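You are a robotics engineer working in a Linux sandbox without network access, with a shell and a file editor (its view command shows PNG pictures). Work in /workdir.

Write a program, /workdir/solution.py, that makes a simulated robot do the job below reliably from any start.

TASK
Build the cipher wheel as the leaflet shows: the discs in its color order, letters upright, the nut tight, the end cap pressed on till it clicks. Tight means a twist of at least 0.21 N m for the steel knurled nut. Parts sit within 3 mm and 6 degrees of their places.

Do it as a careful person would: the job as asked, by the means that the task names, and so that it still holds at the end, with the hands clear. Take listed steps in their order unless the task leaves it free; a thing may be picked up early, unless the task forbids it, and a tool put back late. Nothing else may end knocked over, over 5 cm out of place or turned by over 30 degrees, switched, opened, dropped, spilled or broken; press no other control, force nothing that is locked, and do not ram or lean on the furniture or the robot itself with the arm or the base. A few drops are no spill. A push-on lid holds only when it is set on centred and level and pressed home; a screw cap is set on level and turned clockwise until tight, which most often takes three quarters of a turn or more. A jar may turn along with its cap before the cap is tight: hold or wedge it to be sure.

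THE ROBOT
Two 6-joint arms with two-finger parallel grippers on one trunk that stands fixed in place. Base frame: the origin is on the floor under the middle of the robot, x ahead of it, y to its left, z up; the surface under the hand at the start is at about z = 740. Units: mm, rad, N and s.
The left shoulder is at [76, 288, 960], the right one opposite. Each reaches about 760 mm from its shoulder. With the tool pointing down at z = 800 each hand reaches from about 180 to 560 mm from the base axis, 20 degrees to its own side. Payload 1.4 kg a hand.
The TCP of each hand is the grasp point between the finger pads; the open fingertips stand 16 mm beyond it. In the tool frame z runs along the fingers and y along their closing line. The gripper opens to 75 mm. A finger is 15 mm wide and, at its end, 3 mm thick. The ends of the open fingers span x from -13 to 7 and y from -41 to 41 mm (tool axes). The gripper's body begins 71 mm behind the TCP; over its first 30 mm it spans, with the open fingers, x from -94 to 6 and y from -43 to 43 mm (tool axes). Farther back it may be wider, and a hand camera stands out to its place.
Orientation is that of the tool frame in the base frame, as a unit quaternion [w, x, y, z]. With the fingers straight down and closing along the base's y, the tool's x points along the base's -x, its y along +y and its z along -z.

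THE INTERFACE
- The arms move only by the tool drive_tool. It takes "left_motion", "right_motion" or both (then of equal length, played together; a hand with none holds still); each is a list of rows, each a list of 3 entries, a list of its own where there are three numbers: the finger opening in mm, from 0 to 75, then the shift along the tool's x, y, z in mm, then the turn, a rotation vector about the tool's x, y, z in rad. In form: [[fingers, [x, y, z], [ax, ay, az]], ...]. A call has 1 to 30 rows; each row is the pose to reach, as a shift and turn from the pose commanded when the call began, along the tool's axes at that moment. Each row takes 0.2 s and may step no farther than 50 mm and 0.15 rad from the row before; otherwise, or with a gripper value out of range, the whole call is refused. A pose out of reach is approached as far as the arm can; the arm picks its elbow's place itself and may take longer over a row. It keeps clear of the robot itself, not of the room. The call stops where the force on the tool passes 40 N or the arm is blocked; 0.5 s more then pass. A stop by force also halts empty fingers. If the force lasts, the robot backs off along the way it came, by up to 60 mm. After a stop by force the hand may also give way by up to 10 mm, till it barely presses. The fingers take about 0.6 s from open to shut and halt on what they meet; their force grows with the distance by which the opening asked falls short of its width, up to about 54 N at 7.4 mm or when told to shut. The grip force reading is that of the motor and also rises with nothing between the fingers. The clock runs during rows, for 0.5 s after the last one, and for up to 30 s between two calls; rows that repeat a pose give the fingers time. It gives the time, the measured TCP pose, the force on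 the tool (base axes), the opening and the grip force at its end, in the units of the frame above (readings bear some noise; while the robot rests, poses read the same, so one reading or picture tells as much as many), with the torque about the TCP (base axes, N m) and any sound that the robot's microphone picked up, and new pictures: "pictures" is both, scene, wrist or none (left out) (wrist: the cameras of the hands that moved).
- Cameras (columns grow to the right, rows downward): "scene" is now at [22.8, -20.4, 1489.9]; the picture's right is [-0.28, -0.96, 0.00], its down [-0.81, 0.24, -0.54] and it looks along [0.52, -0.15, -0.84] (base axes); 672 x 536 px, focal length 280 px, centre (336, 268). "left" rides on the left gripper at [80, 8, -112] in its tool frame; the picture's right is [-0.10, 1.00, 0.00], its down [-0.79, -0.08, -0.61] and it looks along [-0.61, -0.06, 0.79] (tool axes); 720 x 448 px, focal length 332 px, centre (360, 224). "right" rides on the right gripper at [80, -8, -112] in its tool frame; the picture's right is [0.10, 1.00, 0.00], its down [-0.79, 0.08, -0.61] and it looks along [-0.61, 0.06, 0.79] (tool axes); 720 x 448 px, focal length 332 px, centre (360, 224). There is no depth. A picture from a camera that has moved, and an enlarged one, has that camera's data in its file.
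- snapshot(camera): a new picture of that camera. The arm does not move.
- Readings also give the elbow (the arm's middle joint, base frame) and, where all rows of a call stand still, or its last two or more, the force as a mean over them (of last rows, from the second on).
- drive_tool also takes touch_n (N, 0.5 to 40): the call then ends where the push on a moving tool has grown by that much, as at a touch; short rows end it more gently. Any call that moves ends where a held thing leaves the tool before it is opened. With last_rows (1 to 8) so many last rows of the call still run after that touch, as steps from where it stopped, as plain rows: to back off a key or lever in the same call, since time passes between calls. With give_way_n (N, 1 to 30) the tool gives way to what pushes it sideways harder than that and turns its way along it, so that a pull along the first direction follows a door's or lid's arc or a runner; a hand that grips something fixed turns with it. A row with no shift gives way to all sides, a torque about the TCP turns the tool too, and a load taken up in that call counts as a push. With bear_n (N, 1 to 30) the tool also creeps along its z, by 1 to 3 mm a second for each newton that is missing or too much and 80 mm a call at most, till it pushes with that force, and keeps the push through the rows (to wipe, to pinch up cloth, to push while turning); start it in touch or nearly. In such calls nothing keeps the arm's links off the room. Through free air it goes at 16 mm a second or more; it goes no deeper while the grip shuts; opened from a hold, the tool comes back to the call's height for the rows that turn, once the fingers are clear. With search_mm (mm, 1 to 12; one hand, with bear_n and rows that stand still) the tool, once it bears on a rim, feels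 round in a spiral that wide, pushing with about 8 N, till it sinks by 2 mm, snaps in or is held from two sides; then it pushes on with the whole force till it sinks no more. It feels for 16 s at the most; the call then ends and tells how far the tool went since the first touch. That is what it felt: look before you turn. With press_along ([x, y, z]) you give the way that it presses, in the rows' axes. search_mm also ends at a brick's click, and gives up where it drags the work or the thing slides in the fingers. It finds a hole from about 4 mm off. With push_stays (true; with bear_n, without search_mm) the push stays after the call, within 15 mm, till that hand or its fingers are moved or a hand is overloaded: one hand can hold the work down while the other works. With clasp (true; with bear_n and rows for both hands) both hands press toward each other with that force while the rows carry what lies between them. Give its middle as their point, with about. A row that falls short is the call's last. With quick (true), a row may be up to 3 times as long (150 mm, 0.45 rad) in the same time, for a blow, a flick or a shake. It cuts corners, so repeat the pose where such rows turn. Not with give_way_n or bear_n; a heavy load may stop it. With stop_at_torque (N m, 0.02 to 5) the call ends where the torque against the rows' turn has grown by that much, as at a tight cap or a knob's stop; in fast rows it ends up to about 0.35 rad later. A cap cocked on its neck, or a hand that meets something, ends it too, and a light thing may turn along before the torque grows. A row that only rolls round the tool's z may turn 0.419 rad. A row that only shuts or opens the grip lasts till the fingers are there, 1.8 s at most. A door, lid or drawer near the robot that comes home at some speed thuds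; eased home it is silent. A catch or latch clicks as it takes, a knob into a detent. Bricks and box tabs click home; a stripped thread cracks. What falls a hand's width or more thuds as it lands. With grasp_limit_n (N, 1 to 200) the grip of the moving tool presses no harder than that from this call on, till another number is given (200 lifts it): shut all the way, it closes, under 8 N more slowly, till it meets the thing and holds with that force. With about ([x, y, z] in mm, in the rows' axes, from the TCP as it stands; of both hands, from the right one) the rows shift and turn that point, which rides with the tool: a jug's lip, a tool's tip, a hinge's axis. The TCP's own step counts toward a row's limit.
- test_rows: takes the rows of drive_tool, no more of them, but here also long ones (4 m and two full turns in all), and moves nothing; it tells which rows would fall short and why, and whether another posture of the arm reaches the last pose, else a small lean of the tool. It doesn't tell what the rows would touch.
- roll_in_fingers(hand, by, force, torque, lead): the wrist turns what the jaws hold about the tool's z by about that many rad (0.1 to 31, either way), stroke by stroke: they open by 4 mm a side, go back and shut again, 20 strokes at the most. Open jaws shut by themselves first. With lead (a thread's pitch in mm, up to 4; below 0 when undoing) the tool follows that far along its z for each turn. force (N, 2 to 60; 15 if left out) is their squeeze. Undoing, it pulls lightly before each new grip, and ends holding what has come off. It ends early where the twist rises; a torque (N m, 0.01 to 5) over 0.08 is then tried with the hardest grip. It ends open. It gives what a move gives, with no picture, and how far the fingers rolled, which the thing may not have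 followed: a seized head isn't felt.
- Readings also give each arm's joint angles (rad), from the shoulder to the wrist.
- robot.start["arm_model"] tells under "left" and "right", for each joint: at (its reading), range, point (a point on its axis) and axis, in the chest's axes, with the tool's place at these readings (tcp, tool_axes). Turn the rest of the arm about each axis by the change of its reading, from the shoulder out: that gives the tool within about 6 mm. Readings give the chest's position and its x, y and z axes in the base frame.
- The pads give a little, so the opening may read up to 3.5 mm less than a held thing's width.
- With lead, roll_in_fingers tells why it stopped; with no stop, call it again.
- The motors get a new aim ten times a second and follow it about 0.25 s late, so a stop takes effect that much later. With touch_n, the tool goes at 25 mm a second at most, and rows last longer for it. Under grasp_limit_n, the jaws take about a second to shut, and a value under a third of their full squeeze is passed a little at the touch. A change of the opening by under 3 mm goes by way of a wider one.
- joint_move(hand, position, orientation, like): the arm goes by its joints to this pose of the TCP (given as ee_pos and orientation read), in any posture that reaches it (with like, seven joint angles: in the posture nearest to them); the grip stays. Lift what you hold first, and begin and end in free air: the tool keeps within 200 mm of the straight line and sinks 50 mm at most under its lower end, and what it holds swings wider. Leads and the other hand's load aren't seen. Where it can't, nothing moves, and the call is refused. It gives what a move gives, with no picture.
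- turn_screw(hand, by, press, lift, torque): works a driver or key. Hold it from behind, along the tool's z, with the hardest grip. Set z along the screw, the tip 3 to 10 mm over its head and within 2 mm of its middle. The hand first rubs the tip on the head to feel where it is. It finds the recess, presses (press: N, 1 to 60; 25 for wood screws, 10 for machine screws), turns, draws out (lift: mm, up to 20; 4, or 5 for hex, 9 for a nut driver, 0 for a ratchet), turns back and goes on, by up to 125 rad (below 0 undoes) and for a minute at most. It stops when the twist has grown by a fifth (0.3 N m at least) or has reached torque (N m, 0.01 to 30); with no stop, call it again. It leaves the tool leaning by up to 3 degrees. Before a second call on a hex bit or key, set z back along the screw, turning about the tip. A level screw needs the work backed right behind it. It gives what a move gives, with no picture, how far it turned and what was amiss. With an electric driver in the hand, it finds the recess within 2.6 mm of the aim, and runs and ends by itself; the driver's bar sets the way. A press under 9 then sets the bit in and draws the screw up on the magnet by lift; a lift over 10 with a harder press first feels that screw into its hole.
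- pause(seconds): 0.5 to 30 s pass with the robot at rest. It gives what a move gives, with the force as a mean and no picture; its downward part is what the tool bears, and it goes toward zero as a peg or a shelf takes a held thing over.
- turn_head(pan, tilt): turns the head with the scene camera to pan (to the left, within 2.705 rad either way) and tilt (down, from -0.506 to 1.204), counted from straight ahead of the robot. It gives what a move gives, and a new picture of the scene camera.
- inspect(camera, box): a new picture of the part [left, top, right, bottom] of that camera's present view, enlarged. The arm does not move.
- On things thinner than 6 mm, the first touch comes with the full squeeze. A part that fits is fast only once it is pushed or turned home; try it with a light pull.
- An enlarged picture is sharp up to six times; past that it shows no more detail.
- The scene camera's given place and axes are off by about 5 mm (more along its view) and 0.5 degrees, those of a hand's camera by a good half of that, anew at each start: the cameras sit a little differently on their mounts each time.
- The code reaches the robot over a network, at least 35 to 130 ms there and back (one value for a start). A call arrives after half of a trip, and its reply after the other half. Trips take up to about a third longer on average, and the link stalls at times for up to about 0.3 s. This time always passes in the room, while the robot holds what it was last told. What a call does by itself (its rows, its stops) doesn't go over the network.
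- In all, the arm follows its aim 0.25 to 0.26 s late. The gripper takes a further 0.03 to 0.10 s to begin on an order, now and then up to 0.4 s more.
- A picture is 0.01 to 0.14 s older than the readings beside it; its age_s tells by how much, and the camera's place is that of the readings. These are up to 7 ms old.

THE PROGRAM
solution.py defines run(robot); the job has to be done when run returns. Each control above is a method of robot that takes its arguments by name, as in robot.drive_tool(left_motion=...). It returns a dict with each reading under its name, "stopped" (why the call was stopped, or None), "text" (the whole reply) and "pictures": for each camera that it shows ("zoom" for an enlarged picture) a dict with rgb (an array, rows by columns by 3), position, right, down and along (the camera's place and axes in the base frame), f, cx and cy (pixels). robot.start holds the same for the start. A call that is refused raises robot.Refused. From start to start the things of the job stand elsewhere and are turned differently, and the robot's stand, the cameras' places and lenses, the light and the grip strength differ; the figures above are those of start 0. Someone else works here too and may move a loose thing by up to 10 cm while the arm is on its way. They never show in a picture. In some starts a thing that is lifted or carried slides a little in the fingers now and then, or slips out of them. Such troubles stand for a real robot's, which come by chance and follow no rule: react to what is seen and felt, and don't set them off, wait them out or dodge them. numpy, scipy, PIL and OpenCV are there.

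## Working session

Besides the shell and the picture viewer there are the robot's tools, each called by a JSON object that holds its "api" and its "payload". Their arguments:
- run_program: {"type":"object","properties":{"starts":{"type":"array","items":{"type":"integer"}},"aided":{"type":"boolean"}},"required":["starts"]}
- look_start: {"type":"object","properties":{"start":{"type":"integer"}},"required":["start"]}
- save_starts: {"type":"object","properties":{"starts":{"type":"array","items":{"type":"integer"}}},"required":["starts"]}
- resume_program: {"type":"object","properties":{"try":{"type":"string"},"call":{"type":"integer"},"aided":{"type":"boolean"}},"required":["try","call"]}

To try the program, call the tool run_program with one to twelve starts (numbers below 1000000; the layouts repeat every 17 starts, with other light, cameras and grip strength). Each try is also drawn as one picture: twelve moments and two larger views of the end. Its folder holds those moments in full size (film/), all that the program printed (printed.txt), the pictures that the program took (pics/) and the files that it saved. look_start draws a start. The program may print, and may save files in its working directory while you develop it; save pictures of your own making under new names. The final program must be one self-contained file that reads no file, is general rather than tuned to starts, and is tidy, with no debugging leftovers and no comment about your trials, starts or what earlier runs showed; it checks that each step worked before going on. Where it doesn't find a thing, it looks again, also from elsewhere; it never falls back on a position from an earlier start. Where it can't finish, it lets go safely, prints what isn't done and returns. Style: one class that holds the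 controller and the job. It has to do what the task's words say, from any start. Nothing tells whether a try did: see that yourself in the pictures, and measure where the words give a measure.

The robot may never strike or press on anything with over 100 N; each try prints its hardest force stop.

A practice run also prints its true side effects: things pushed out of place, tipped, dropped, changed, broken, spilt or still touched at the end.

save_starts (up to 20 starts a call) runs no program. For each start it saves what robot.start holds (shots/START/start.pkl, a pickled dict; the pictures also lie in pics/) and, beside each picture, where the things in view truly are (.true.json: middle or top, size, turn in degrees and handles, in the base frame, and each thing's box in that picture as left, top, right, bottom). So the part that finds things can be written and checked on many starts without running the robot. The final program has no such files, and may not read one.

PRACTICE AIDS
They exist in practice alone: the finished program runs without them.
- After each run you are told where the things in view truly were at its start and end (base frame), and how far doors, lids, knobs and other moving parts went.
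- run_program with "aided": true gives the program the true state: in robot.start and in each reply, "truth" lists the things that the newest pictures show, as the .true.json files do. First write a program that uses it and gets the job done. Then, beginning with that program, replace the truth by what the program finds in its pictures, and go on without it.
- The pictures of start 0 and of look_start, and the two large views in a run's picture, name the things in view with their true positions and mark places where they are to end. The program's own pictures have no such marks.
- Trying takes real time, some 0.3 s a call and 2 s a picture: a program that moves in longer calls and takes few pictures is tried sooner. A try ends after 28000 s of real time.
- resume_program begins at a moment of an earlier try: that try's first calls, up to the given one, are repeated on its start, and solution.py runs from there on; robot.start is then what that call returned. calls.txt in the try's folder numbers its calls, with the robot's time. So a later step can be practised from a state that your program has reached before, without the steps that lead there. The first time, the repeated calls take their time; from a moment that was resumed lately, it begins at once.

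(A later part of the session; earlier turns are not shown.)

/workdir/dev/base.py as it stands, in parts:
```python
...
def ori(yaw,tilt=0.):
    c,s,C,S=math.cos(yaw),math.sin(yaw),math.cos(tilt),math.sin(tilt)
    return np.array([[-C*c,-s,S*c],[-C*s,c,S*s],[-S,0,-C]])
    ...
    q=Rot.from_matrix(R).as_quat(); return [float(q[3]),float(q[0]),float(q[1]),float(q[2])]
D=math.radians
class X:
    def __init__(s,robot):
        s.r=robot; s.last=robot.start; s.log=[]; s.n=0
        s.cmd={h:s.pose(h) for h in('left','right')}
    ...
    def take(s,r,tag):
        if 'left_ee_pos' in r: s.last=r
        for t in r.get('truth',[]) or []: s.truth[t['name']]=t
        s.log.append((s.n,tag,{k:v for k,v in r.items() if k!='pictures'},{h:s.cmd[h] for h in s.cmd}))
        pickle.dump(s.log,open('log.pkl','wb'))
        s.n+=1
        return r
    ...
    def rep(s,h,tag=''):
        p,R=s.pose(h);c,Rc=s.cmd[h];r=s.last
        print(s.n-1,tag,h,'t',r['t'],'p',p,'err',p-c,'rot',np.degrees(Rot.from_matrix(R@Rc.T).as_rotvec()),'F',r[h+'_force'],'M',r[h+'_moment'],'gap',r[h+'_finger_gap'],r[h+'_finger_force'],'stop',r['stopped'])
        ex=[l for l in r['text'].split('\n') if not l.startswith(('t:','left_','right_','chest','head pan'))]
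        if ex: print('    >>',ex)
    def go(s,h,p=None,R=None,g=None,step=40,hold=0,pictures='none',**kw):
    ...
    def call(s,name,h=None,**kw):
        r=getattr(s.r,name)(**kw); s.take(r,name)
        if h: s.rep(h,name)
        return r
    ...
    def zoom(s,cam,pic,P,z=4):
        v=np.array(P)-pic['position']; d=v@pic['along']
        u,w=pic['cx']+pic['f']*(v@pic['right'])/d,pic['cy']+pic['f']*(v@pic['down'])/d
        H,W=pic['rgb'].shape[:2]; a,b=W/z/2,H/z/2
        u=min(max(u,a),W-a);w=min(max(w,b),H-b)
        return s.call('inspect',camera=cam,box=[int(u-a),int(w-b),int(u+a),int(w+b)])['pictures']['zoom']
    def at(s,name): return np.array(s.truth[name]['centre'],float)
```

View /workdir/view/a.png

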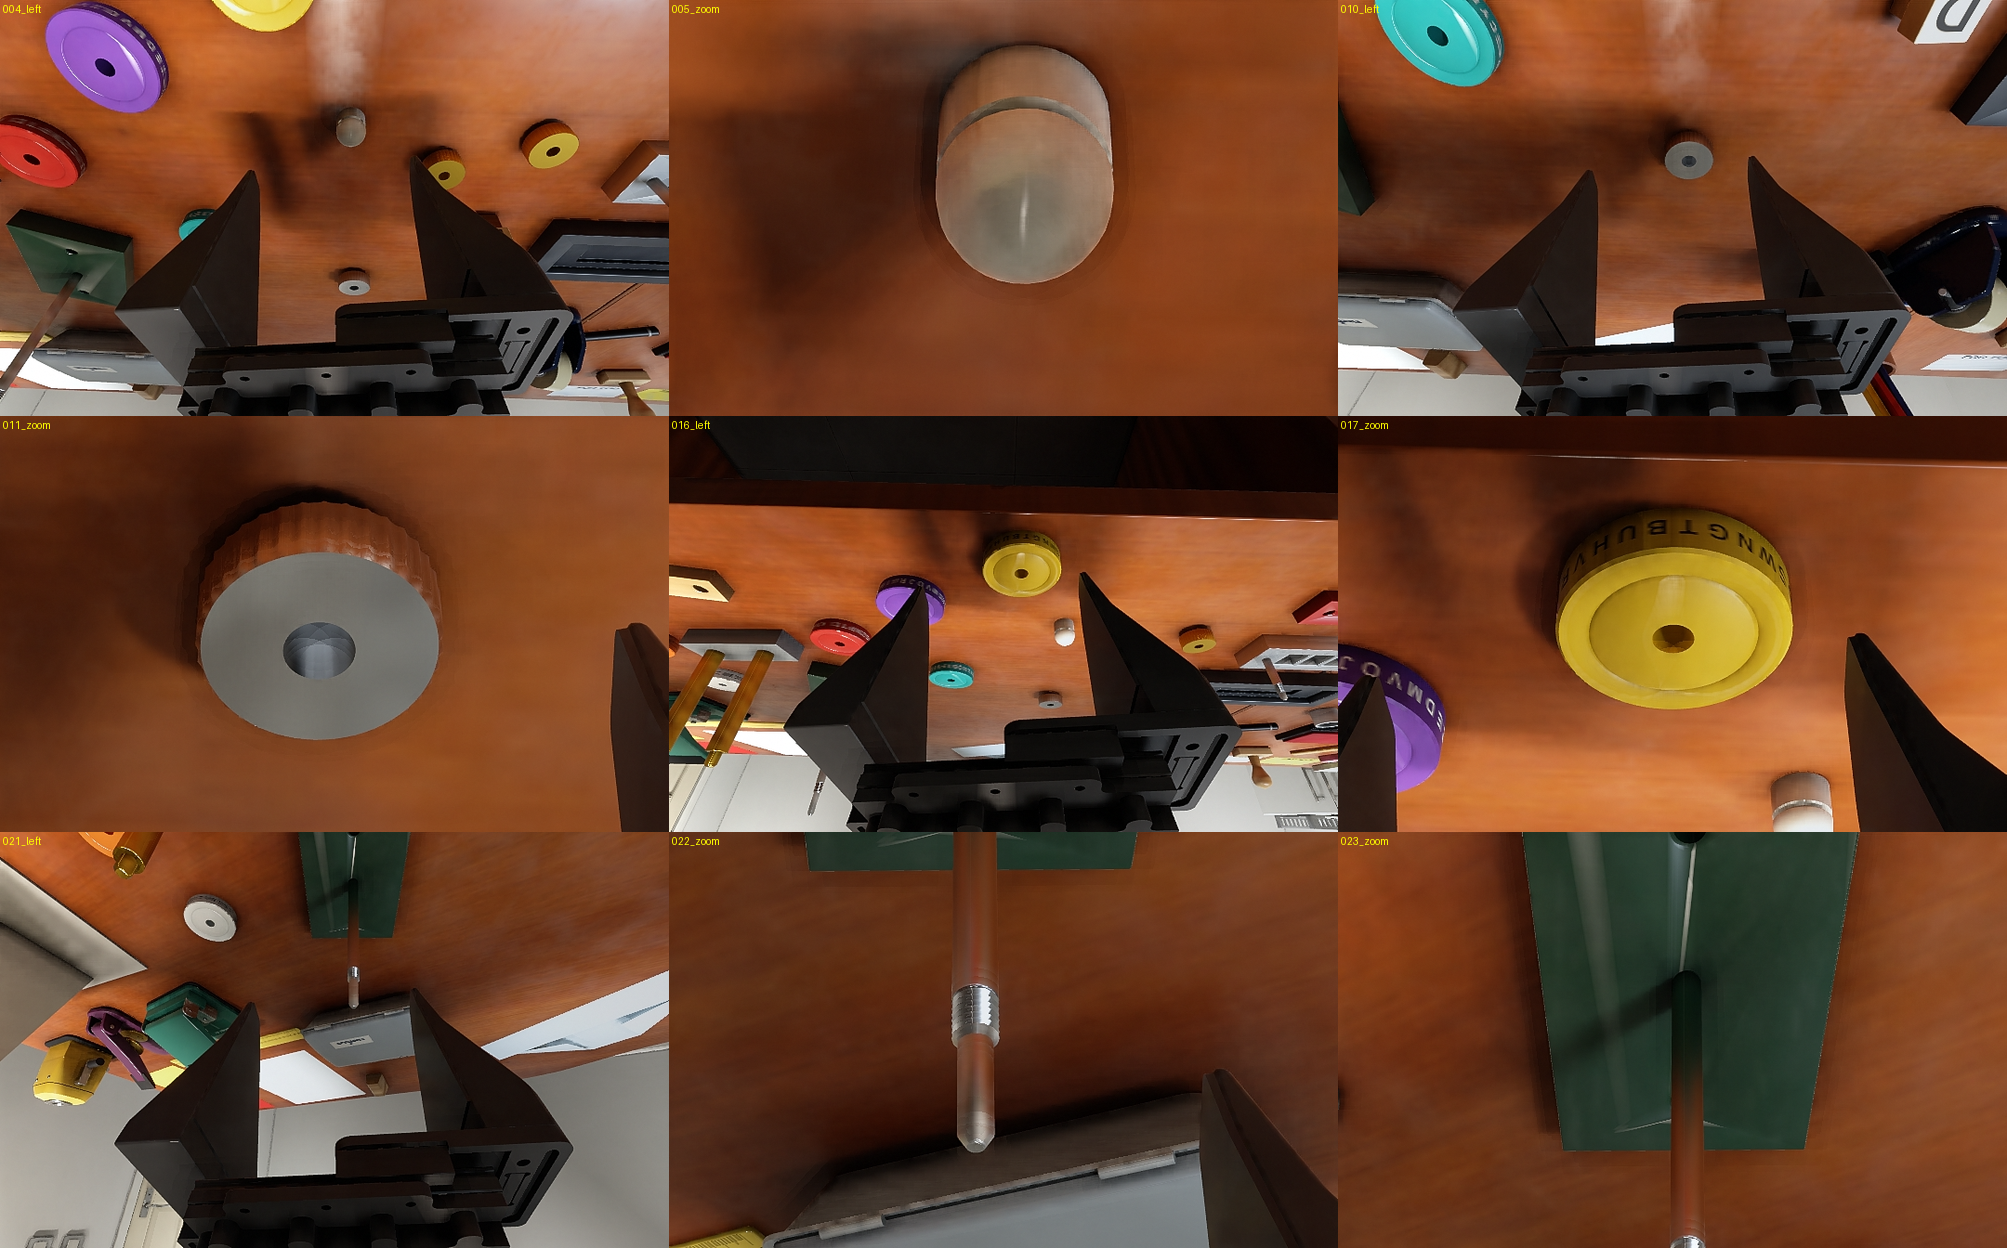

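View /workdir/view/b.png

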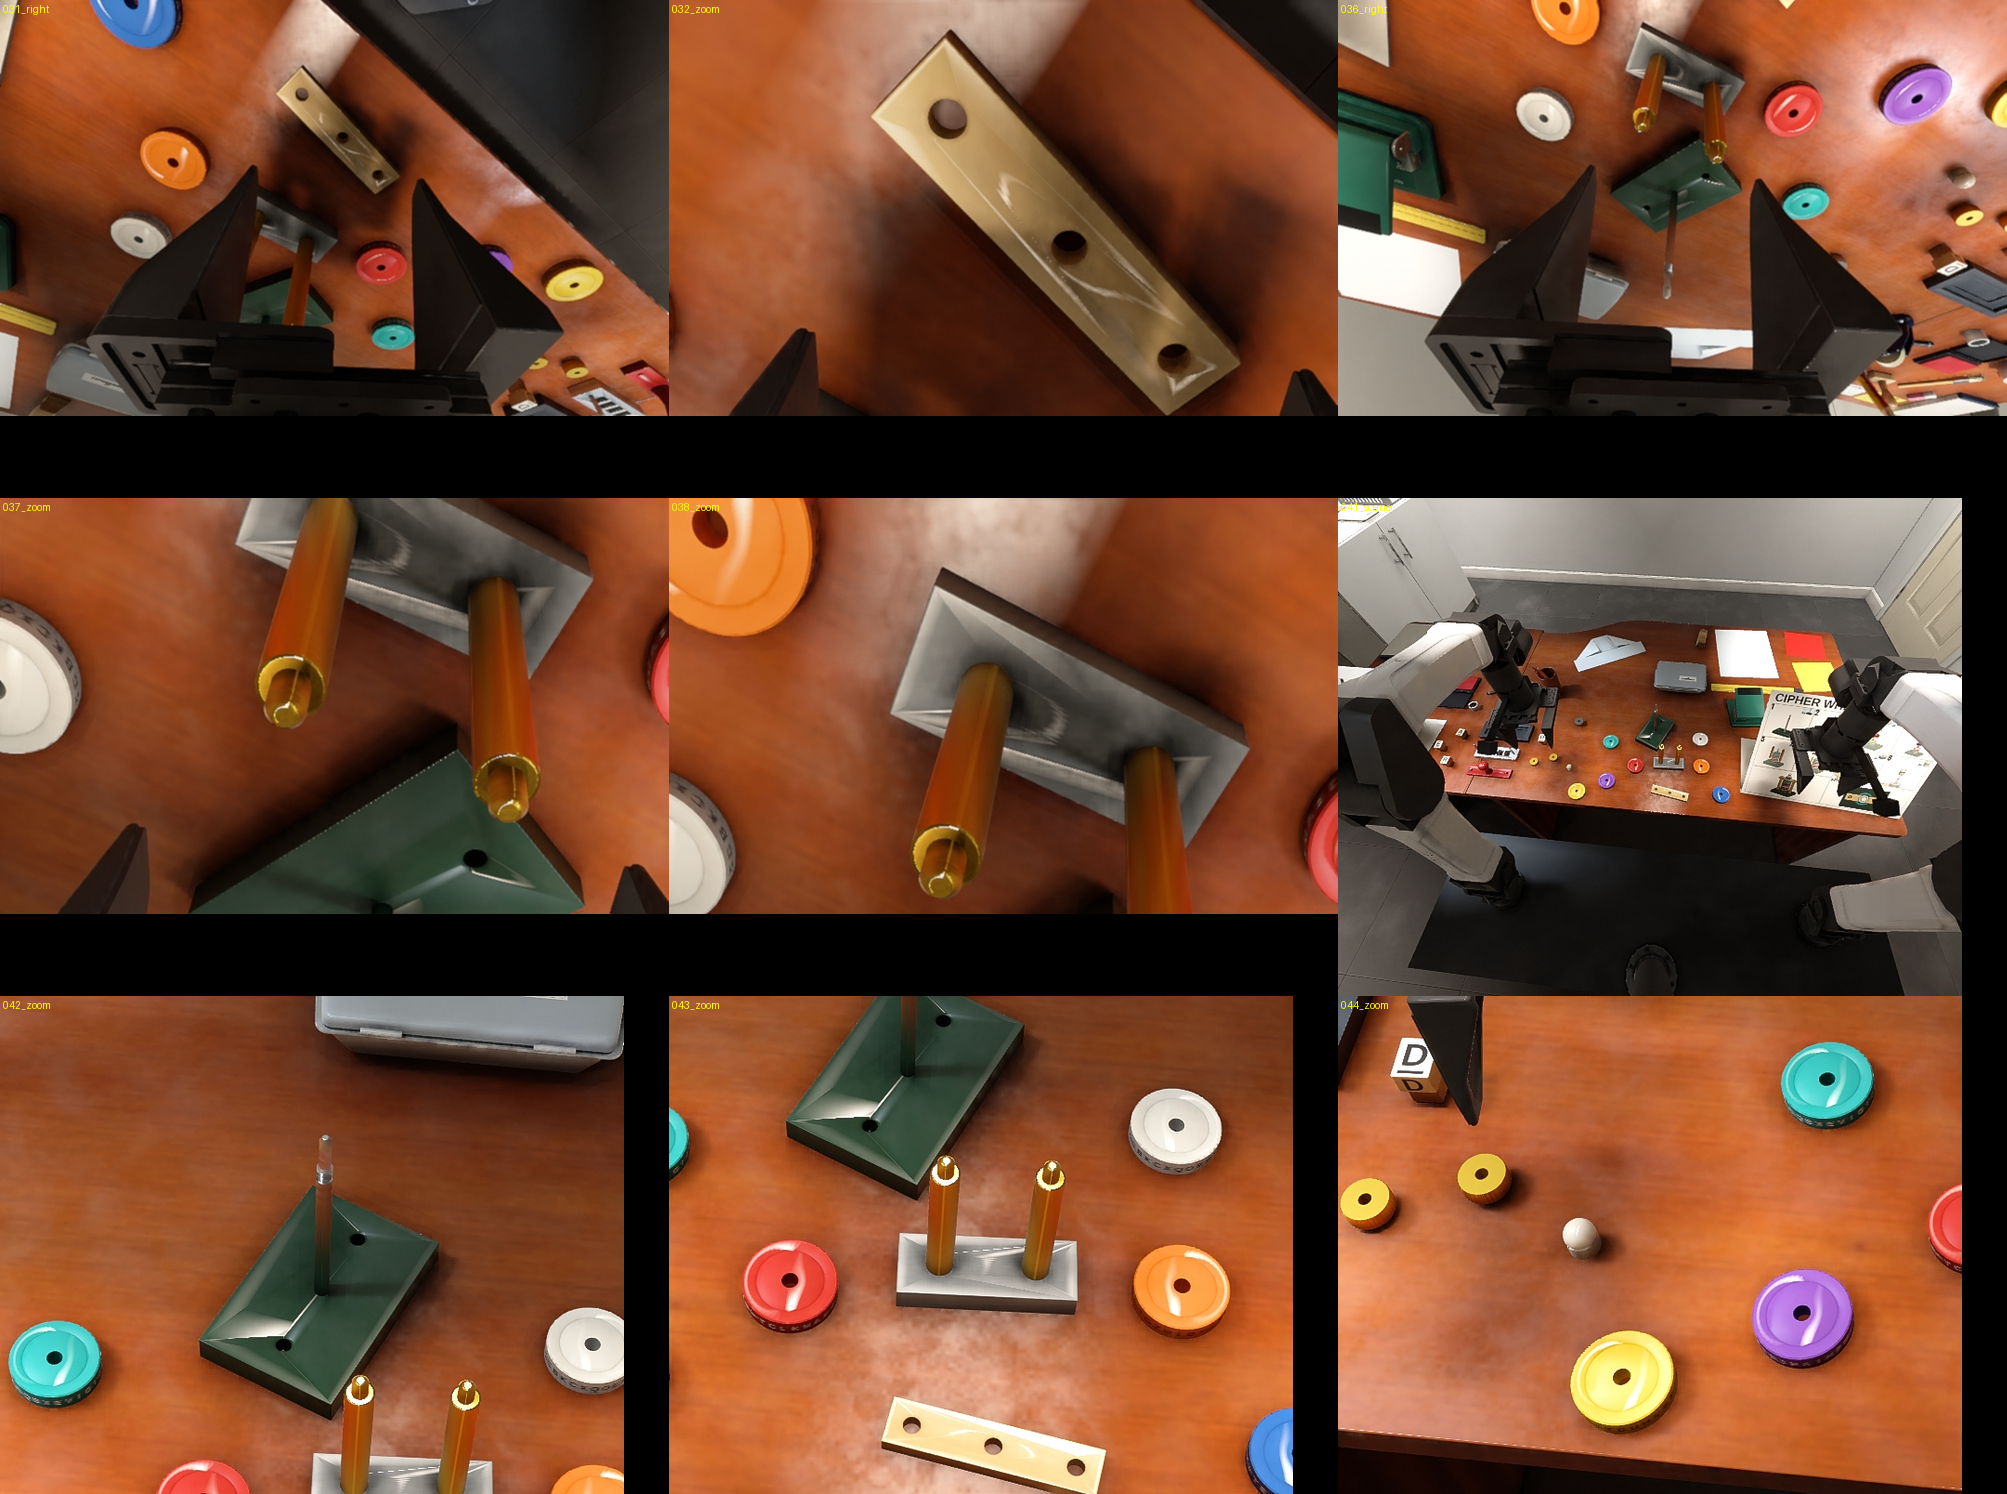

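```bash
cd /workdir; python3 - <<'E'
s=open('dev/base.py').read()
s=s.replace("        print(s.n-1,tag,h,","        log(s.n-1,tag,h,").replace("if ex: print('    >>',ex)","ex=[e for e in ex if 'joints allow' not in e]\n        if ex: log('    >>',ex)")
s=s.replace("D=math.radians\n","D=math.radians\ndef log(*a):\n    with open('log.txt','a') as f: print(*a,file=f)\n")
s=s.replace("s.log.append((s.n,tag,{k:v for k,v in r.items() if k!='pictures'},","s.log.append((s.n,tag,r,")
s=s.replace("        pickle.dump(s.log,open('log.pkl','wb'))\n","        pickle.dump(s.log[-1],open('log.pkl','ab'))\n")
open('dev/base.py','w').write(s)
E
cat > dev/e2.py <<'E'
def run(robot):
    x=X(robot)
    L,R='left','right'
    F=x.at('green iron foot')
    x.go(L,[250,330,1000],ori(0)); x.go(R,[230,-300,1000],ori(0))
    pic=x.call('turn_head',pan=0.1,tilt=1.05)['pictures']['scene']
    for P in ([F[0],F[1],760],[F[0]-50,F[1]+150,746],[F[0]-50,F[1]-150,746]): x.zoom('scene',pic,P,3)
    rng=np.random.default_rng(1)
    for h,sg in ((R,1),(L,-1)):
        y0=math.atan2(F[1]+300*sg,F[0]-60)
        def put(p,yaw,tilt=0):
            x.go(h,p,ori(yaw,tilt),pictures='wrist')
        c=np.array([F[0]-15*math.cos(y0),F[1]-15*math.sin(y0),915])
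        x.go(h,c+[0,0,30],ori(y0),g=75)
        put(c,y0)
        for d in ([5,0,0],[0,0,0],[-5,0,0],[0,0,0],[0,5,0],[0,0,0],[0,-5,0],[0,0,0],[0,0,5],[0,0,0],[0,0,40],[-40,0,0],[0,40,0],[0,-40,0]):
            put(c+d,y0)
        for yaw in (-80,-40,40,80): put(c,y0+D(yaw))
        for t in (-10,10,20): put(c-t*2*np.array([math.cos(y0),math.sin(y0),0]),y0,D(t))
        put(c,y0)
        for g in (48,30,14,0):
            x.go(h,g=g,hold=2,pictures='wrist')
        x.go(h,c+[0,0,50],g=75)
        x.go(h,[230,-300*sg,1000],ori(0))
E
cat dev/base.py dev/e2.py > solution.py
```

```text
(no output)
```

{"api": "run_program", "payload": {"starts": [5], "aided": true}}

```text
start 5: the program ran to its end; ended at 82 s after 66 calls; force stops 0; side effects: none; picture: runs/005_start5/film.png
truly, at the start (base frame, mm): green iron foot middle [388.0, 23.0, 810.0], turned -125.0 degrees; blue cipher disc middle [357.0, -122.0, 746.0], turned 87.0 degrees; yellow cipher disc middle [488.0, 286.0, 746.0], turned 118.0 degrees; red cipher disc middle [330.0, 156.0, 746.0], turned 178.0 degrees; white cipher disc middle [504.0, 58.0, 746.0], turned 157.0 degrees; purple cipher disc middle [496.0, 186.0, 746.0], turned -7.0 degrees; orange cipher disc middle [287.0, -97.0, 746.0], turned 172.0 degrees; teal cipher disc middle [397.0, 153.0, 746.0], turned -86.0 degrees; brass post middle [447.0, -115.0, 799.0], turned 68.0 degrees; brass post middle [430.0, -160.0, 799.0], turned 68.0 degrees; maple bridge middle [276.0, 40.0, 745.0], turned 102.0 degrees; steel knurled nut middle [326.0, 308.0, 747.0], turned 136.0 degrees; white end cap middle [358.0, 237.0, 750.0], turned 29.0 degrees; post holder middle [438.0, -137.0, 748.0], turned -112.0 degrees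; brass thumb nut middle [375.0, 344.0, 747.0], turned 90.0 degrees; brass thumb nut middle [355.0, 398.0, 747.0], turned 90.0 degrees
truly, at the end (base frame, mm): green iron foot middle [388.0, 23.0, 810.0], turned -125.0 degrees; blue cipher disc middle [357.0, -122.0, 746.0], turned 87.0 degrees; yellow cipher disc middle [488.0, 286.0, 746.0], turned 118.0 degrees; red cipher disc middle [330.0, 156.0, 746.0], turned 178.0 degrees; white cipher disc middle [504.0, 58.0, 746.0], turned 157.0 degrees; purple cipher disc middle [496.0, 186.0, 746.0], turned -7.0 degrees; orange cipher disc middle [287.0, -97.0, 746.0], turned 172.0 degrees; teal cipher disc middle [397.0, 153.0, 746.0], turned -86.0 degrees; brass post middle [447.0, -115.0, 799.0], turned 68.0 degrees; brass post middle [430.0, -160.0, 799.0], turned 68.0 degrees; maple bridge middle [276.0, 40.0, 745.0], turned 102.0 degrees; steel knurled nut middle [326.0, 308.0, 747.0], turned 136.0 degrees; white end cap middle [358.0, 237.0, 750.0], turned 29.0 degrees; embosser lever middle [606.0, -394.0, 788.0], turned to -0.0 degrees (shut 0.0, open 18.0); hole punch lever middle [602.0, -250.0, 795.0], turned to -0.0 degrees (shut 0.0, open 27.0); cipher leaflet middle [363.0, -611.0, 873.0], turned -104.0 degrees
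truly, parts that move: embosser lever turns from 0 (shut) to 18 (open) degrees: -0 at the start, -0 to -0 on the way, -0 at the end; hole punch lever turns from 0 (shut) to 27 (open) degrees: -0 at the start, -0 to -0 on the way, -0 at the end
```

```bash
cd /workdir; d=$(ls -d runs/* | tail -1); grep '>>' $d/log.txt; ls $d $d/pics | grep -v json | tr '\n' ' '
```

```text
    >> ['right hand out of reach, approached as far as the arm can: row 9 (row 9: joint 4 at its end (1 is at the shoulder); short by 28.0 mm and 0.052 rad)']
    >> ['right hand out of reach, approached as far as the arm can: row 1 (row 1: joint 4 at its end (1 is at the shoulder); short by 6.0 mm and 0.0 rad)']
    >> ['right hand out of reach, approached as far as the arm can: row 7 (row 7: joint 4 at its end (1 is at the shoulder); short by 4.0 mm and 0.14 rad)']
    >> ['left hand out of reach, approached as far as the arm can: row 7 (row 7: joint 4 at its end (1 is at the shoulder); short by 5.0 mm and 0.122 rad)']
runs/005_start5: calls.txt film film.png log.pkl log.txt pics printed.txt solution.py  runs/005_start5/pics: 000_left.png 000_right.png 000_scene.png 003_scene.png 004_zoom.png 005_zoom.png 006_zoom.png 008_right.png 009_right.png 010_right.png 012_right.png 013_right.png 014_right.png 015_right.png 016_right.png 017_right.png 018_right.png 020_right.png 021_right.png 022_right.png 023_right.png 024_right.png 025_right.png 027_right.png 028_right.png 029_right.png 031_right.png 032_right.png 033_right.png 034_right.png 036_right.png 037_right.png 038_right.png 039_right.png 045_left.png 046_left.png 047_left.png 048_left.png 049_left.png 050_left.png 051_left.png 053_left.png 054_left.png 055_left.png 056_left.png 057_left.png 058_left.png 059_left.png 061_left.png 062_left.png 063_left.png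 065_left.png 066_left.png 067_left.png 069_left.png 070_left.png 071_left.png 072_left.png 073_left.png 075_left.png 076_left.png 
```

```bash
cd /workdir; cat > dev/vis0.py <<'E'
import numpy as np, cv2, pickle, math
from scipy.spatial.transform import Rotation as Rot
np.set_printoptions(precision=2,suppress=True,linewidth=170)
def load(d):
    out=[]
    with open(d+'/log.pkl','rb') as f:
        while True:
            try: out.append(pickle.load(f))
            except EOFError: return out
def qm(q): return Rot.from_quat([q[1],q[2],q[3],q[0]]).as_matrix()
def rv(v): return Rot.from_rotvec(v).as_matrix()
def cam(pic):
    R=np.array([pic['right'],pic['down'],pic['along']],float).T
    u,_,vt=np.linalg.svd(R)
    lab=cv2.cvtColor(pic['rgb'].astype(np.float32)/255,cv2.COLOR_RGB2Lab)
    return dict(R=u@vt,p=np.array(pic['position'],float),f=pic['f'],c=np.array([pic['cx'],pic['cy']])-.5,lab=cv2.GaussianBlur(lab,(0,0),.7),rgb=pic['rgb'])
def proj(c,P):
    v=(np.asarray(P,float)-c['p'])@c['R']
    return c['c']+c['f']*v[...,:2]/v[...,2:]
def ray(c,uv):
    uv=np.asarray(uv,float); d=np.concatenate([(uv-c['c'])/c['f'],np.ones(uv.shape[:-1]+(1,))],-1)@c['R'].T
    return d/np.linalg.norm(d,axis=-1,keepdims=True)
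def onz(c,uv,z):
    d=ray(c,uv); return c['p']+d*((z-c['p'][2])/d[...,2:])
def circle(cen,r,n=40):
    a=np.arange(n)*2*np.pi/n
    return np.array(cen)+r*np.c_[np.cos(a),np.sin(a),0*a],np.c_[-np.sin(a),np.cos(a),0*a]
def seg(a,b,n):
    a,b=np.array(a,float),np.array(b,float);t=(np.arange(n)+.5)/n
    return a+t[:,None]*(b-a),np.tile((b-a)/np.linalg.norm(b-a),(n,1))
def cat(L): return np.vstack([l[0] for l in L]),np.vstack([l[1] for l in L])
def rz(a): return rv([0,0,a])
def profile(c,uv,n,L):
    s=np.arange(-L-1,L+1.01,.5)
    m=(uv[:,None]+n[:,None]*s[None,:,None]).astype(np.float32)
    v=cv2.remap(c['lab'],m[...,0],m[...,1],cv2.INTER_LINEAR,borderMode=cv2.BORDER_REPLICATE)
    g=np.linalg.norm(v[:,4:]-v[:,:-4],axis=2)
    H,W=c['lab'].shape[:2]
    g[(uv[:,0]<2)|(uv[:,1]<2)|(uv[:,0]>W-3)|(uv[:,1]>H-3)]=0
    return s[2:-2],g
def fit(model,x0,prior,sigmas,occl=None):
    """model(x)-> list of (cam, points, tangents)"""
    x=np.array(x0,float);x0=x.copy();prior=np.array(prior,float)
    def uvs(x): return np.vstack([proj(c,P) for c,P,T in model(x)])
    for sg in sigmas:
        S=[];Wt=[];N=[]
        for c,P,T in model(x):
            uv=proj(c,P);t=proj(c,P+.1*T)-uv;t/=np.linalg.norm(t,axis=1,keepdims=True)+1e-9;n=np.c_[t[:,1],-t[:,0]]
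            s,g=profile(c,uv,n,math.ceil(2.5*sg)+1)
            k=np.argmax(g*np.exp(-s**2/2/sg**2/2),1).clip(1,len(s)-2);i=np.arange(len(k))
            for _ in range(3):
                k=np.where(g[i,k+1]>g[i,k],k+1,np.where(g[i,k-1]>g[i,k],k-1,k)).clip(1,len(s)-2)
            a,b,d=g[i,k-1],g[i,k],g[i,k+1]
            off=s[k]+.5*np.clip(.5*(a-d)/np.minimum(a-2*b+d,-1e-6),-1,1)
            w=b**2/(b**2+6**2)
            if occl: w=w*occl(c,uv)
            S.append(off);Wt.append(w);N.append(n)
        S=np.concatenate(S);Wt=np.concatenate(Wt);N=np.vstack(N)
        u0=uvs(x);J=np.array([((uvs(x+np.eye(len(x))[j]*prior[j]*1e-3)-u0)*N).sum(1)/1e-3 for j in range(len(x))]).T
        dx=np.zeros(len(x))
        for it in range(6):
            r=S-J@dx;w=Wt/(1+(r/(sg*(1 if it<2 else .5)))**2)**2/(.5*sg)**2
            A=J.T@(J*w[:,None])+np.eye(len(x))
            dx=np.linalg.solve(A,J.T@(w*S)-(x-x0)/prior)
        x=x+dx*prior
    r=S-J@dx
    return x,dict(score=float((Wt*(abs(r)<1)).mean()),sd=np.sqrt(np.diag(np.linalg.inv(A)))*prior,rms=float(np.sqrt((w*r*r).sum()/w.sum())))
def draw(c,P,scale=2,img=None,col=(255,0,255)):
    if img is None: img=cv2.resize(c['rgb'],None,fx=scale,fy=scale,interpolation=cv2.INTER_CUBIC)
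    for u in (proj(c,P)+.5)*scale-.5:
        if abs(u).max()<1e4: cv2.circle(img,(int(u[0]*16),int(u[1]*16)),12,col,-1,cv2.LINE_AA,4)
    return img
def save(f,img): cv2.imwrite(f,img[...,::-1])
def foot_model(c,x,y,yaw,h=14,a=60,b=40,hs=40,hr=4):
    R=rz(yaw);o=np.array([x,y,740.]);L=[]
    cs=np.array([[a,b],[-a,b],[-a,-b],[a,-b]],float)
    e=(c['p']-o)@R
    for i in range(4):
        p,q=cs[i],cs[(i+1)%4];nrm=np.array([q[1]-p[1],p[0]-q[0]])
        L.append(seg([*p,h],[*q,h],24))
        L.append(seg([*p,0],[*q,0],24) if nrm@(e[:2]-p)>0 else seg([*p,h],[*q,h],24))
    L+= [circle([hs,0,h],hr,16),circle([-hs,0,h],hr,16)]
    P,T=cat(L);return o+P@R.T,T@R.T
E
cat > tools/t1.py <<'E'
import sys;sys.path.insert(0,'dev')
from vis0 import *
L=load('runs/005_start5')
truth={t['name']:t for e in L for t in e[2].get('truth',[])}
z=[cam(e[2]['pictures']['zoom']) for e in L if 'zoom' in e[2].get('pictures',{})]
F=truth['green iron foot'];discs=[t['centre'] for n,t in truth.items() if 'disc' in n]
def mv(c,x): return dict(c,p=c['p']+x[:3],R=rv(x[3:6])@c['R'])
def model(x):
    out=[]
    for c in z:
        c=mv(c,x);out.append((c,*cat([foot_model(c,*F['centre'][:2],math.radians(F['yaw']))]+[circle([*d[:2],752],4.3,16) for d in discs]+[circle([*d[:2],751],24,30) for d in discs])))
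    return out
x,i=fit(model,np.zeros(6),[5,5,8,.01,.01,.01],[8,6,4,3,2,1.5,1]);print(x[:3],np.degrees(x[3:]),i)
c,P,T=model(x)[0];save('view/a.png',draw(c,P,2))
E
python3 tools/t1.py
```

```text
[-3.99  0.3  -4.64] [0.41 0.09 0.33] {'score': 0.7840192914009094, 'sd': array([0.71, 0.71, 0.52, 0.  , 0.  , 0.  ]), 'rms': 0.2847904523372655}
```

View /workdir/view/a.png

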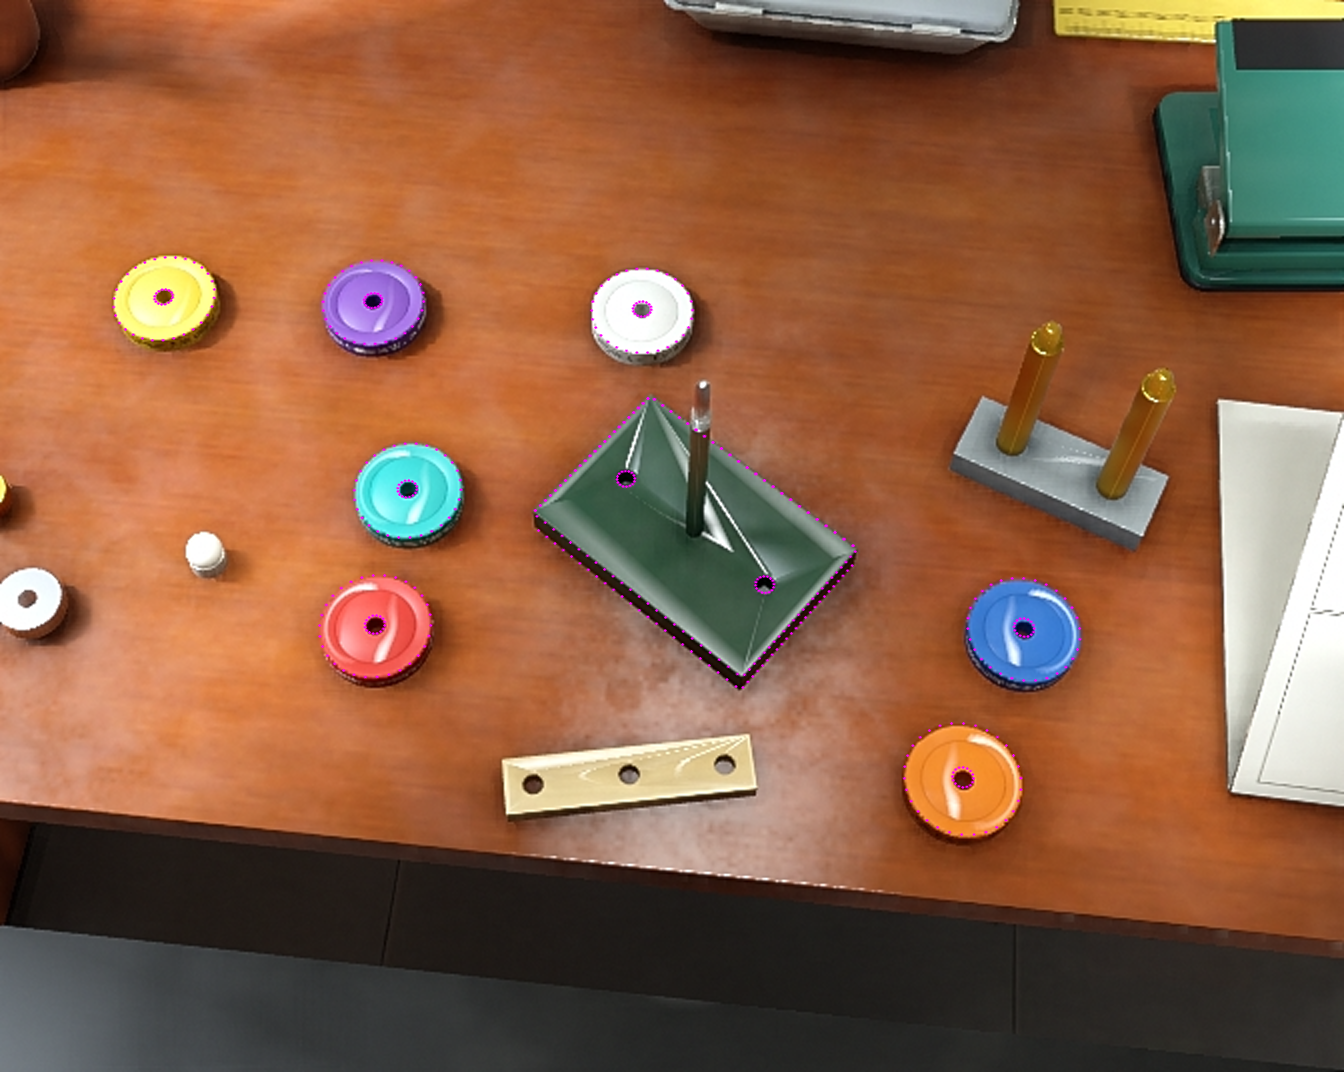

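```bash
cd /workdir; cat > tools/t2.py <<'E'
import sys;sys.path.insert(0,'dev')
from vis0 import *
L=load(sys.argv[1])
truth={t['name']:t for e in L for t in e[2].get('truth',[])}
z=[cam(e[2]['pictures']['zoom']) for e in L if 'zoom' in e[2].get('pictures',{})]
F=truth['green iron foot'];discs=np.array([t['centre'] for n,t in truth.items() if 'disc' in n],float)
def mv(c,x,o=None):
    o=c['p'] if o is None else o
    R=rv(x[3:6]);return dict(c,p=o+R@(c['p']-o)+x[:3],R=R@c['R'])
def world(c,w):
    ds=w[3:].reshape(-1,2)
    return cat([foot_model(c,*w[:3])]+[circle([*d,752],4.3,16) for d in ds]+[circle([*d,751],24,30) for d in ds])
w0=np.r_[F['centre'][:2],math.radians(F['yaw']),discs[:,:2].ravel()]
x,i=fit(lambda x:[(mv(c,x),*world(mv(c,x),x[6:])) for c in z],np.r_[np.zeros(6),w0],[5,5,8,.01,.01,.01,.3,.3,.005]+[.3]*14,[8,6,4,3,2,1.5,1,1]);print(x[:3],np.degrees(x[3:6]),i['score'],x[6:]-w0)
w=x[6:]
def occl(c,uv):
    v=cv2.remap(cv2.erode(c['lab'][...,0]+np.hypot(c['lab'][...,1],c['lab'][...,2]),np.ones((1,1))),uv[None,:,0].astype(np.float32),uv[None,:,1].astype(np.float32),cv2.INTER_LINEAR)[0]
    return 1.0*(uv[:,1]<300)
prev={};res=[]
for n,tag,r,cmd in L[1:]:
  for h in ('left','right'):
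    if h in r.get('pictures',{}):
        c=cam(r['pictures'][h]);o=np.array(r[h+'_ee_pos']);Rt=qm(r[h+'_orientation'])
        model=lambda x:[(mv(c,x,o),*world(mv(c,x,o),w))]
        best=None
        def go(x0): 
            x,i=fit(lambda d:model(x0+d),np.zeros(6),[8,8,8,.05,.05,.05],[8,6,4,3,2,1.5,1,1],occl);return x0+x,i
        if h in prev: best=go(prev[h][0])
        if best is None or best[1]['score']<.75*prev[h][1]:
            for a in (-.06,0,.06):
                for b in (-.06,0,.06):
                    t=go(np.array([0,0,0,a,b,0]))
                    if best is None or t[1]['score']>best[1]['score']: best=t
        x,i=best;prev[h]=(x,i['score'])
        print(n,h[0],o,np.array(r[h+'_joint angles'])[[0,1,3,4,5,6]],'dp',x[:3],'rot',np.degrees(x[3:]),'tool',np.degrees(x[3:])@Rt,'%.2f %.2f'%(i['score'],i['rms']))
        res.append((n,h,o,Rt,np.array(r[h+'_joint angles']),x,i['score']))
        if n in (7,8): save('view/a.png',draw(*model(x)[0][:2],2))
pickle.dump(res,open(sys.argv[1]+'/err.pkl','wb'))
E
time python3 tools/t2.py runs/005_start5
```

```text
[-0.65  3.35 -5.11] [0.19 0.25 0.34] 0.865690290927887 [ 0.87  0.4  -0.    0.13  0.2   0.03 -0.69 -0.05  0.02 -0.41  0.23 -0.57  0.02 -0.17  0.2   0.18 -0.38]
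8 r [363.6 -11.1 916.9] [0.76 0.81 0.94 1.39 1.57 0.04] dp [ 2.86  2.49 -6.73] rot [ 2.01 -0.86 -1.98] tool [-0.94 -1.97  1.98] 0.53 0.25
9 r [368.4 -11.5 917.6] [0.75 0.82 0.91 1.4  1.57 0.04] dp [ 2.13  3.62 -6.07] rot [ 2.18 -0.86 -1.82] tool [-1.08 -2.08  1.83] 0.52 0.24
10 r [364.6 -12.2 916.1] [0.75 0.81 0.94 1.39 1.57 0.04] dp [ 2.85  2.38 -7.06] rot [ 1.97 -1.   -2.05] tool [-0.83 -2.05  2.05] 0.52 0.23
11 r [359.3 -11.8 916.8] [0.76 0.79 0.97 1.38 1.57 0.04] dp [ 3.24  2.2  -6.92] rot [ 2.01 -0.85 -2.06] tool [-0.95 -1.97  2.05] 0.53 0.24
12 r [363.5 -11.4 918.2] [0.76 0.8  0.95 1.39 1.57 0.04] dp [ 1.82  3.58 -6.29] rot [ 2.15 -0.93 -1.82] tool [-1.01 -2.11  1.83] 0.55 0.24
13 r [364.9  -7.  917.7] [0.76 0.83 0.9  1.41 1.57 0.04] dp [ 3.49  2.3  -5.94] rot [ 2.09 -0.97 -2.04] tool [-0.93 -2.11  2.04] 0.54 0.24
14 r [364.4 -11.8 916.4] [0.75 0.81 0.94 1.39 1.57 0.04] dp [ 2.28  3.55 -6.74] rot [ 2.09 -0.79 -1.82] tool [-1.06 -1.97  1.82] 0.54 0.24
15 r [363.7 -17.4 916.1] [0.75 0.79 0.98 1.37 1.57 0.03] dp [ 1.74  3.88 -6.59] rot [ 2.   -0.9  -1.83] tool [-0.93 -1.99  1.83] 0.49 0.24
16 r [364.7 -12.6 918.4] [0.75 0.8  0.95 1.39 1.57 0.04] dp [ 3.47  2.15 -6.25] rot [ 2.09 -0.97 -2.07] tool [-0.93 -2.1   2.07] 0.52 0.23
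17 r [365.  -12.4 922. ] [0.75 0.81 0.92 1.41 1.57 0.04] dp [ 3.12  2.18 -6.83] rot [ 2.05 -1.01 -2.06] tool [-0.87 -2.12  2.06] 0.52 0.24
18 r [365.2 -12.5 918.5] [0.75 0.81 0.94 1.39 1.57 0.04] dp [ 3.12  2.33 -6.4 ] rot [ 2.07 -0.94 -2.01] tool [-0.94 -2.07  2.01] 0.52 0.24
19 r [364.1 -12.6 951.1] [0.75 0.83 0.77 1.54 1.57 0.04] dp [ 3.5   2.62 -6.57] rot [ 2.09 -0.78 -2.  ] tool [-1.05 -1.96  2.  ] 0.59 0.24
20 r [324.2 -10.2 911.8] [0.82 0.66 1.21 1.26 1.57 0.1 ] dp [ 1.72  3.14 -8.02] rot [ 2.14 -0.9  -1.77] tool [-1.01 -2.09  1.78] 0.53 0.25
21 r [364.6  27.7 914. ] [0.81 1.   0.6  1.53 1.57 0.1 ] dp [ 3.75  3.46 -4.46] rot [ 2.54 -0.66 -1.75] tool [-1.47 -2.16  1.77] 0.59 0.25
22 r [360.9 -51.3 911.1] [ 0.69  0.65  1.23  1.25  1.57 -0.02] dp [ 3.77  1.63 -6.11] rot [ 2.22 -0.96 -2.21] tool [-1.03 -2.17  2.22] 0.53 0.25
23 r [364.2 -12.4 910.9] [0.65 0.63 1.27 1.24 1.57 1.33] dp [ 3.05 -2.2  -1.93] rot [ 1.4  -0.67 -1.97] tool [-1.52  0.34  1.97] 0.55 0.25
24 r [364.9 -13.  911.7] [0.69 0.74 1.09 1.31 1.57 0.67] dp [ 4.29  1.25 -2.7 ] rot [ 1.33 -0.8  -2.2 ] tool [-1.3  -0.83  2.21] 0.67 0.27
25 r [364.5 -12.4 910.9] [ 0.82  0.76  1.06  1.32  1.57 -0.59] dp [ 0.43  3.23 -6.33] rot [ 2.26 -0.61 -2.15] tool [ 0.25 -2.32  2.16] 0.51 0.26
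26 r [364.6 -12.3 911.6] [ 0.86  0.64  1.24  1.25  1.57 -1.25] dp [-1.67  2.28 -5.72] rot [ 2.31 -0.21 -2.03] tool [ 1.36 -1.86  2.04] 0.58 0.28
27 r [371.   -6.6 910.6] [ 0.82  0.94  0.75  1.54  1.59 -0.56] dp [-0.24  4.09 -8.21] rot [ 2.58 -0.83 -1.97] tool [ 0.16 -2.74  1.92] 0.46 0.26
28 r [363.2 -46.  907.1] [ 0.69  0.45  1.55  0.95  1.39 -0.66] dp [ 0.3   3.09 -3.57] rot [ 2.11 -0.55 -1.74] tool [ 0.55 -2.21  1.61] 0.56 0.29
29 r [358.6 -66.2 905.2] [ 0.6   0.28  1.81  0.74  1.26 -0.71] dp [ 0.81  2.14 -1.53] rot [ 2.19 -0.33 -1.56] tool [ 0.54 -2.24  1.43] 0.58 0.28
30 r [366.4 -26.6 908.7] [ 0.76  0.65  1.23  1.2   1.5  -0.61] dp [-0.02  4.36 -4.19] rot [ 2.27 -0.49 -1.72] tool [ 0.19 -2.37  1.65] 0.53 0.28
31 r [366.1 -26.2 908.9] [ 0.76  0.65  1.23  1.2   1.5  -0.61] dp [ 0.29  3.8  -4.58] rot [ 2.2  -0.54 -1.75] tool [ 0.26 -2.31  1.68] 0.46 0.28
32 r [366.1 -26.7 908.1] [ 0.76  0.65  1.23  1.2   1.5  -0.61] dp [-0.86  3.91 -5.93] rot [ 2.29 -0.81 -1.78] tool [ 0.5  -2.46  1.68] 0.44 0.29
33 r [366.6 -26.4 908.4] [ 0.76  0.65  1.23  1.2   1.5  -0.61] dp [-0.19  4.08 -5.15] rot [ 2.22 -0.63 -1.69] tool [ 0.33 -2.35  1.6 ] 0.48 0.29
34 r [366.5 -26.3 908.4] [ 0.76  0.65  1.23  1.2   1.5  -0.61] dp [-0.82  4.64 -5.6 ] rot [ 2.06 -0.87 -1.78] tool [ 0.61 -2.24  1.68] 0.47 0.28
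38 l [376.2  33.2 915.4] [0.7  0.78 0.99 1.37 1.57 0.  ] dp [ 3.63  3.51 -5.76] rot [0.48 2.29 2.38] tool [ 1.12  2.06 -2.38] 0.64 0.28
39 l [380.9  32.8 916.3] [ 0.69  0.8   0.96  1.38  1.57 -0.  ] dp [ 3.46  2.7  -4.69] rot [0.48 2.11 2.42] tool [ 0.99  1.93 -2.42] 0.58 0.28
40 l [376.6  33.1 914.8] [0.7  0.79 0.99 1.37 1.57 0.  ] dp [ 4.83  4.61 -5.09] rot [0.7  2.37 2.64] tool [ 1.01  2.26 -2.64] 0.59 0.26
41 l [371.7  33.3 914.3] [0.71 0.77 1.03 1.35 1.57 0.01] dp [ 5.05  4.78 -5.09] rot [0.55 2.31 2.6 ] tool [ 1.09  2.12 -2.59] 0.61 0.28
42 l [376.2  32.6 915.6] [0.7  0.78 1.   1.36 1.57 0.  ] dp [ 3.79  2.79 -4.66] rot [0.48 2.14 2.37] tool [ 1.    1.95 -2.37] 0.59 0.27
43 l [376.2  37.6 914.5] [ 0.69  0.77  1.02  1.36  1.57 -0.  ] dp [ 3.37  2.86 -5.01] rot [0.66 2.3  2.42] tool [ 0.98  2.18 -2.42] 0.59 0.28
44 l [376.8  33.4 915.2] [ 0.7   0.78  1.    1.36  1.57 -0.  ] dp [ 5.1   4.33 -4.52] rot [0.55 2.19 2.64] tool [ 0.99  2.03 -2.64] 0.59 0.27
45 l [376.8  28.2 915.8] [0.71 0.8  0.96 1.38 1.57 0.01] dp [ 4.81  4.56 -4.59] rot [0.49 2.04 2.61] tool [ 0.94  1.87 -2.61] 0.57 0.26
46 l [376.2  32.8 914.2] [0.7  0.79 0.99 1.37 1.57 0.  ] dp [ 2.96  2.84 -5.14] rot [0.62 2.19 2.38] tool [ 0.94  2.08 -2.38] 0.57 0.28
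47 l [376.   33.3 918.8] [0.7  0.79 0.98 1.38 1.57 0.  ] dp [ 3.59  2.74 -5.19] rot [0.58 2.18 2.39] tool [ 0.97  2.04 -2.39] 0.57 0.26
48 l [376.1  33.1 914.4] [0.7  0.78 1.   1.36 1.57 0.  ] dp [ 3.42  2.76 -4.8 ] rot [0.61 2.24 2.37] tool [ 0.98  2.11 -2.37] 0.58 0.27
49 l [376.8  33.8 953.7] [0.7  0.81 0.8  1.53 1.57 0.  ] dp [ 4.4   2.28 -4.98] rot [0.42 2.26 2.37] tool [ 1.12  2.01 -2.36] 0.65 0.26
50 l [336.6  32.4 915.2] [0.76 0.64 1.24 1.26 1.57 0.06] dp [ 2.79  2.58 -6.89] rot [1.   1.64 2.62] tool [ 0.29  1.9  -2.62] 0.58 0.20
51 l [376.7  72.8 915.2] [ 0.63  0.65  1.21  1.27  1.57 -0.07] dp [ 5.25  3.75 -3.88] rot [0.37 2.27 2.67] tool [ 1.16  1.98 -2.67] 0.67 0.25
52 l [376.8  -6.1 914.9] [0.76 0.95 0.69 1.49 1.57 0.06] dp [ 3.7   2.64 -4.97] rot [0.55 2.08 2.27] tool [ 0.92  1.94 -2.28] 0.55 0.26
53 l [376.2  32.8 913.7] [ 0.8   0.62  1.27  1.25  1.57 -1.29] dp [  0.69   5.47 -10.32] rot [-0.16  2.33  2.23] tool [ 1.93 -1.3  -2.23] 0.44 0.24
54 l [376.5  33.1 915. ] [ 0.76  0.73  1.09  1.32  1.57 -0.64] dp [ 0.44  4.   -8.25] rot [-0.18  1.45  2.14] tool [ 1.45  0.06 -2.14] 0.49 0.26
55 l [376.   33.2 914.2] [0.64 0.74 1.08 1.33 1.57 0.63] dp [ 3.3   4.48 -6.53] rot [0.51 1.73 2.53] tool [-0.49  1.74 -2.53] 0.71 0.23
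56 l [376.1  33.  914.4] [0.6  0.62 1.27 1.25 1.57 1.29] dp [ 3.36  5.79 -5.17] rot [0.43 2.04 2.69] tool [-1.64  1.3  -2.68] 0.58 0.25
57 l [383.4  27.  912.8] [0.64 0.92 0.77 1.54 1.54 0.56] dp [ 4.81  5.62 -4.72] rot [0.4  1.65 2.79] tool [-0.02  1.74 -2.76] 0.70 0.24
58 l [343.1  30.4 909.5] [0.77 0.43 1.56 0.96 1.75 0.67] dp [ 3.28  5.   -6.86] rot [0.26 2.03 2.25] tool [-0.64  2.1  -2.11] 0.68 0.24
59 l [322.4  31.9 907.3] [0.86 0.27 1.81 0.76 1.89 0.72] dp [ 3.47  6.24 -4.95] rot [-0.27  2.11  1.92] tool [-0.38  2.13 -1.88] 0.67 0.31
60 l [362.7  28.6 911.7] [0.7  0.64 1.24 1.21 1.64 0.61] dp [ 4.72  5.8  -6.04] rot [0.43 1.66 2.75] tool [-0.52  1.77 -2.67] 0.71 0.23
61 l [362.4  29.1 910.6] [0.7  0.64 1.24 1.21 1.64 0.62] dp [ 4.38  5.75 -6.21] rot [0.43 1.78 2.74] tool [-0.52  1.88 -2.65] 0.71 0.23
62 l [363.2  28.3 911.3] [0.7  0.64 1.24 1.21 1.64 0.62] dp [ 4.63  5.38 -6.07] rot [0.45 1.83 2.71] tool [-0.53  1.94 -2.62] 0.69 0.23
63 l [362.7  28.6 910.9] [0.7  0.64 1.24 1.21 1.64 0.62] dp [ 4.45  5.5  -6.24] rot [0.46 1.82 2.71] tool [-0.54  1.93 -2.62] 0.69 0.23
64 l [362.9  28.8 910.8] [0.7  0.64 1.24 1.21 1.64 0.62] dp [ 4.16  5.42 -6.2 ] rot [0.42 1.75 2.68] tool [-0.51  1.86 -2.6 ] 0.71 0.23
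real	0m23.535s
user	0m22.826s
sys	0m0.463s
```

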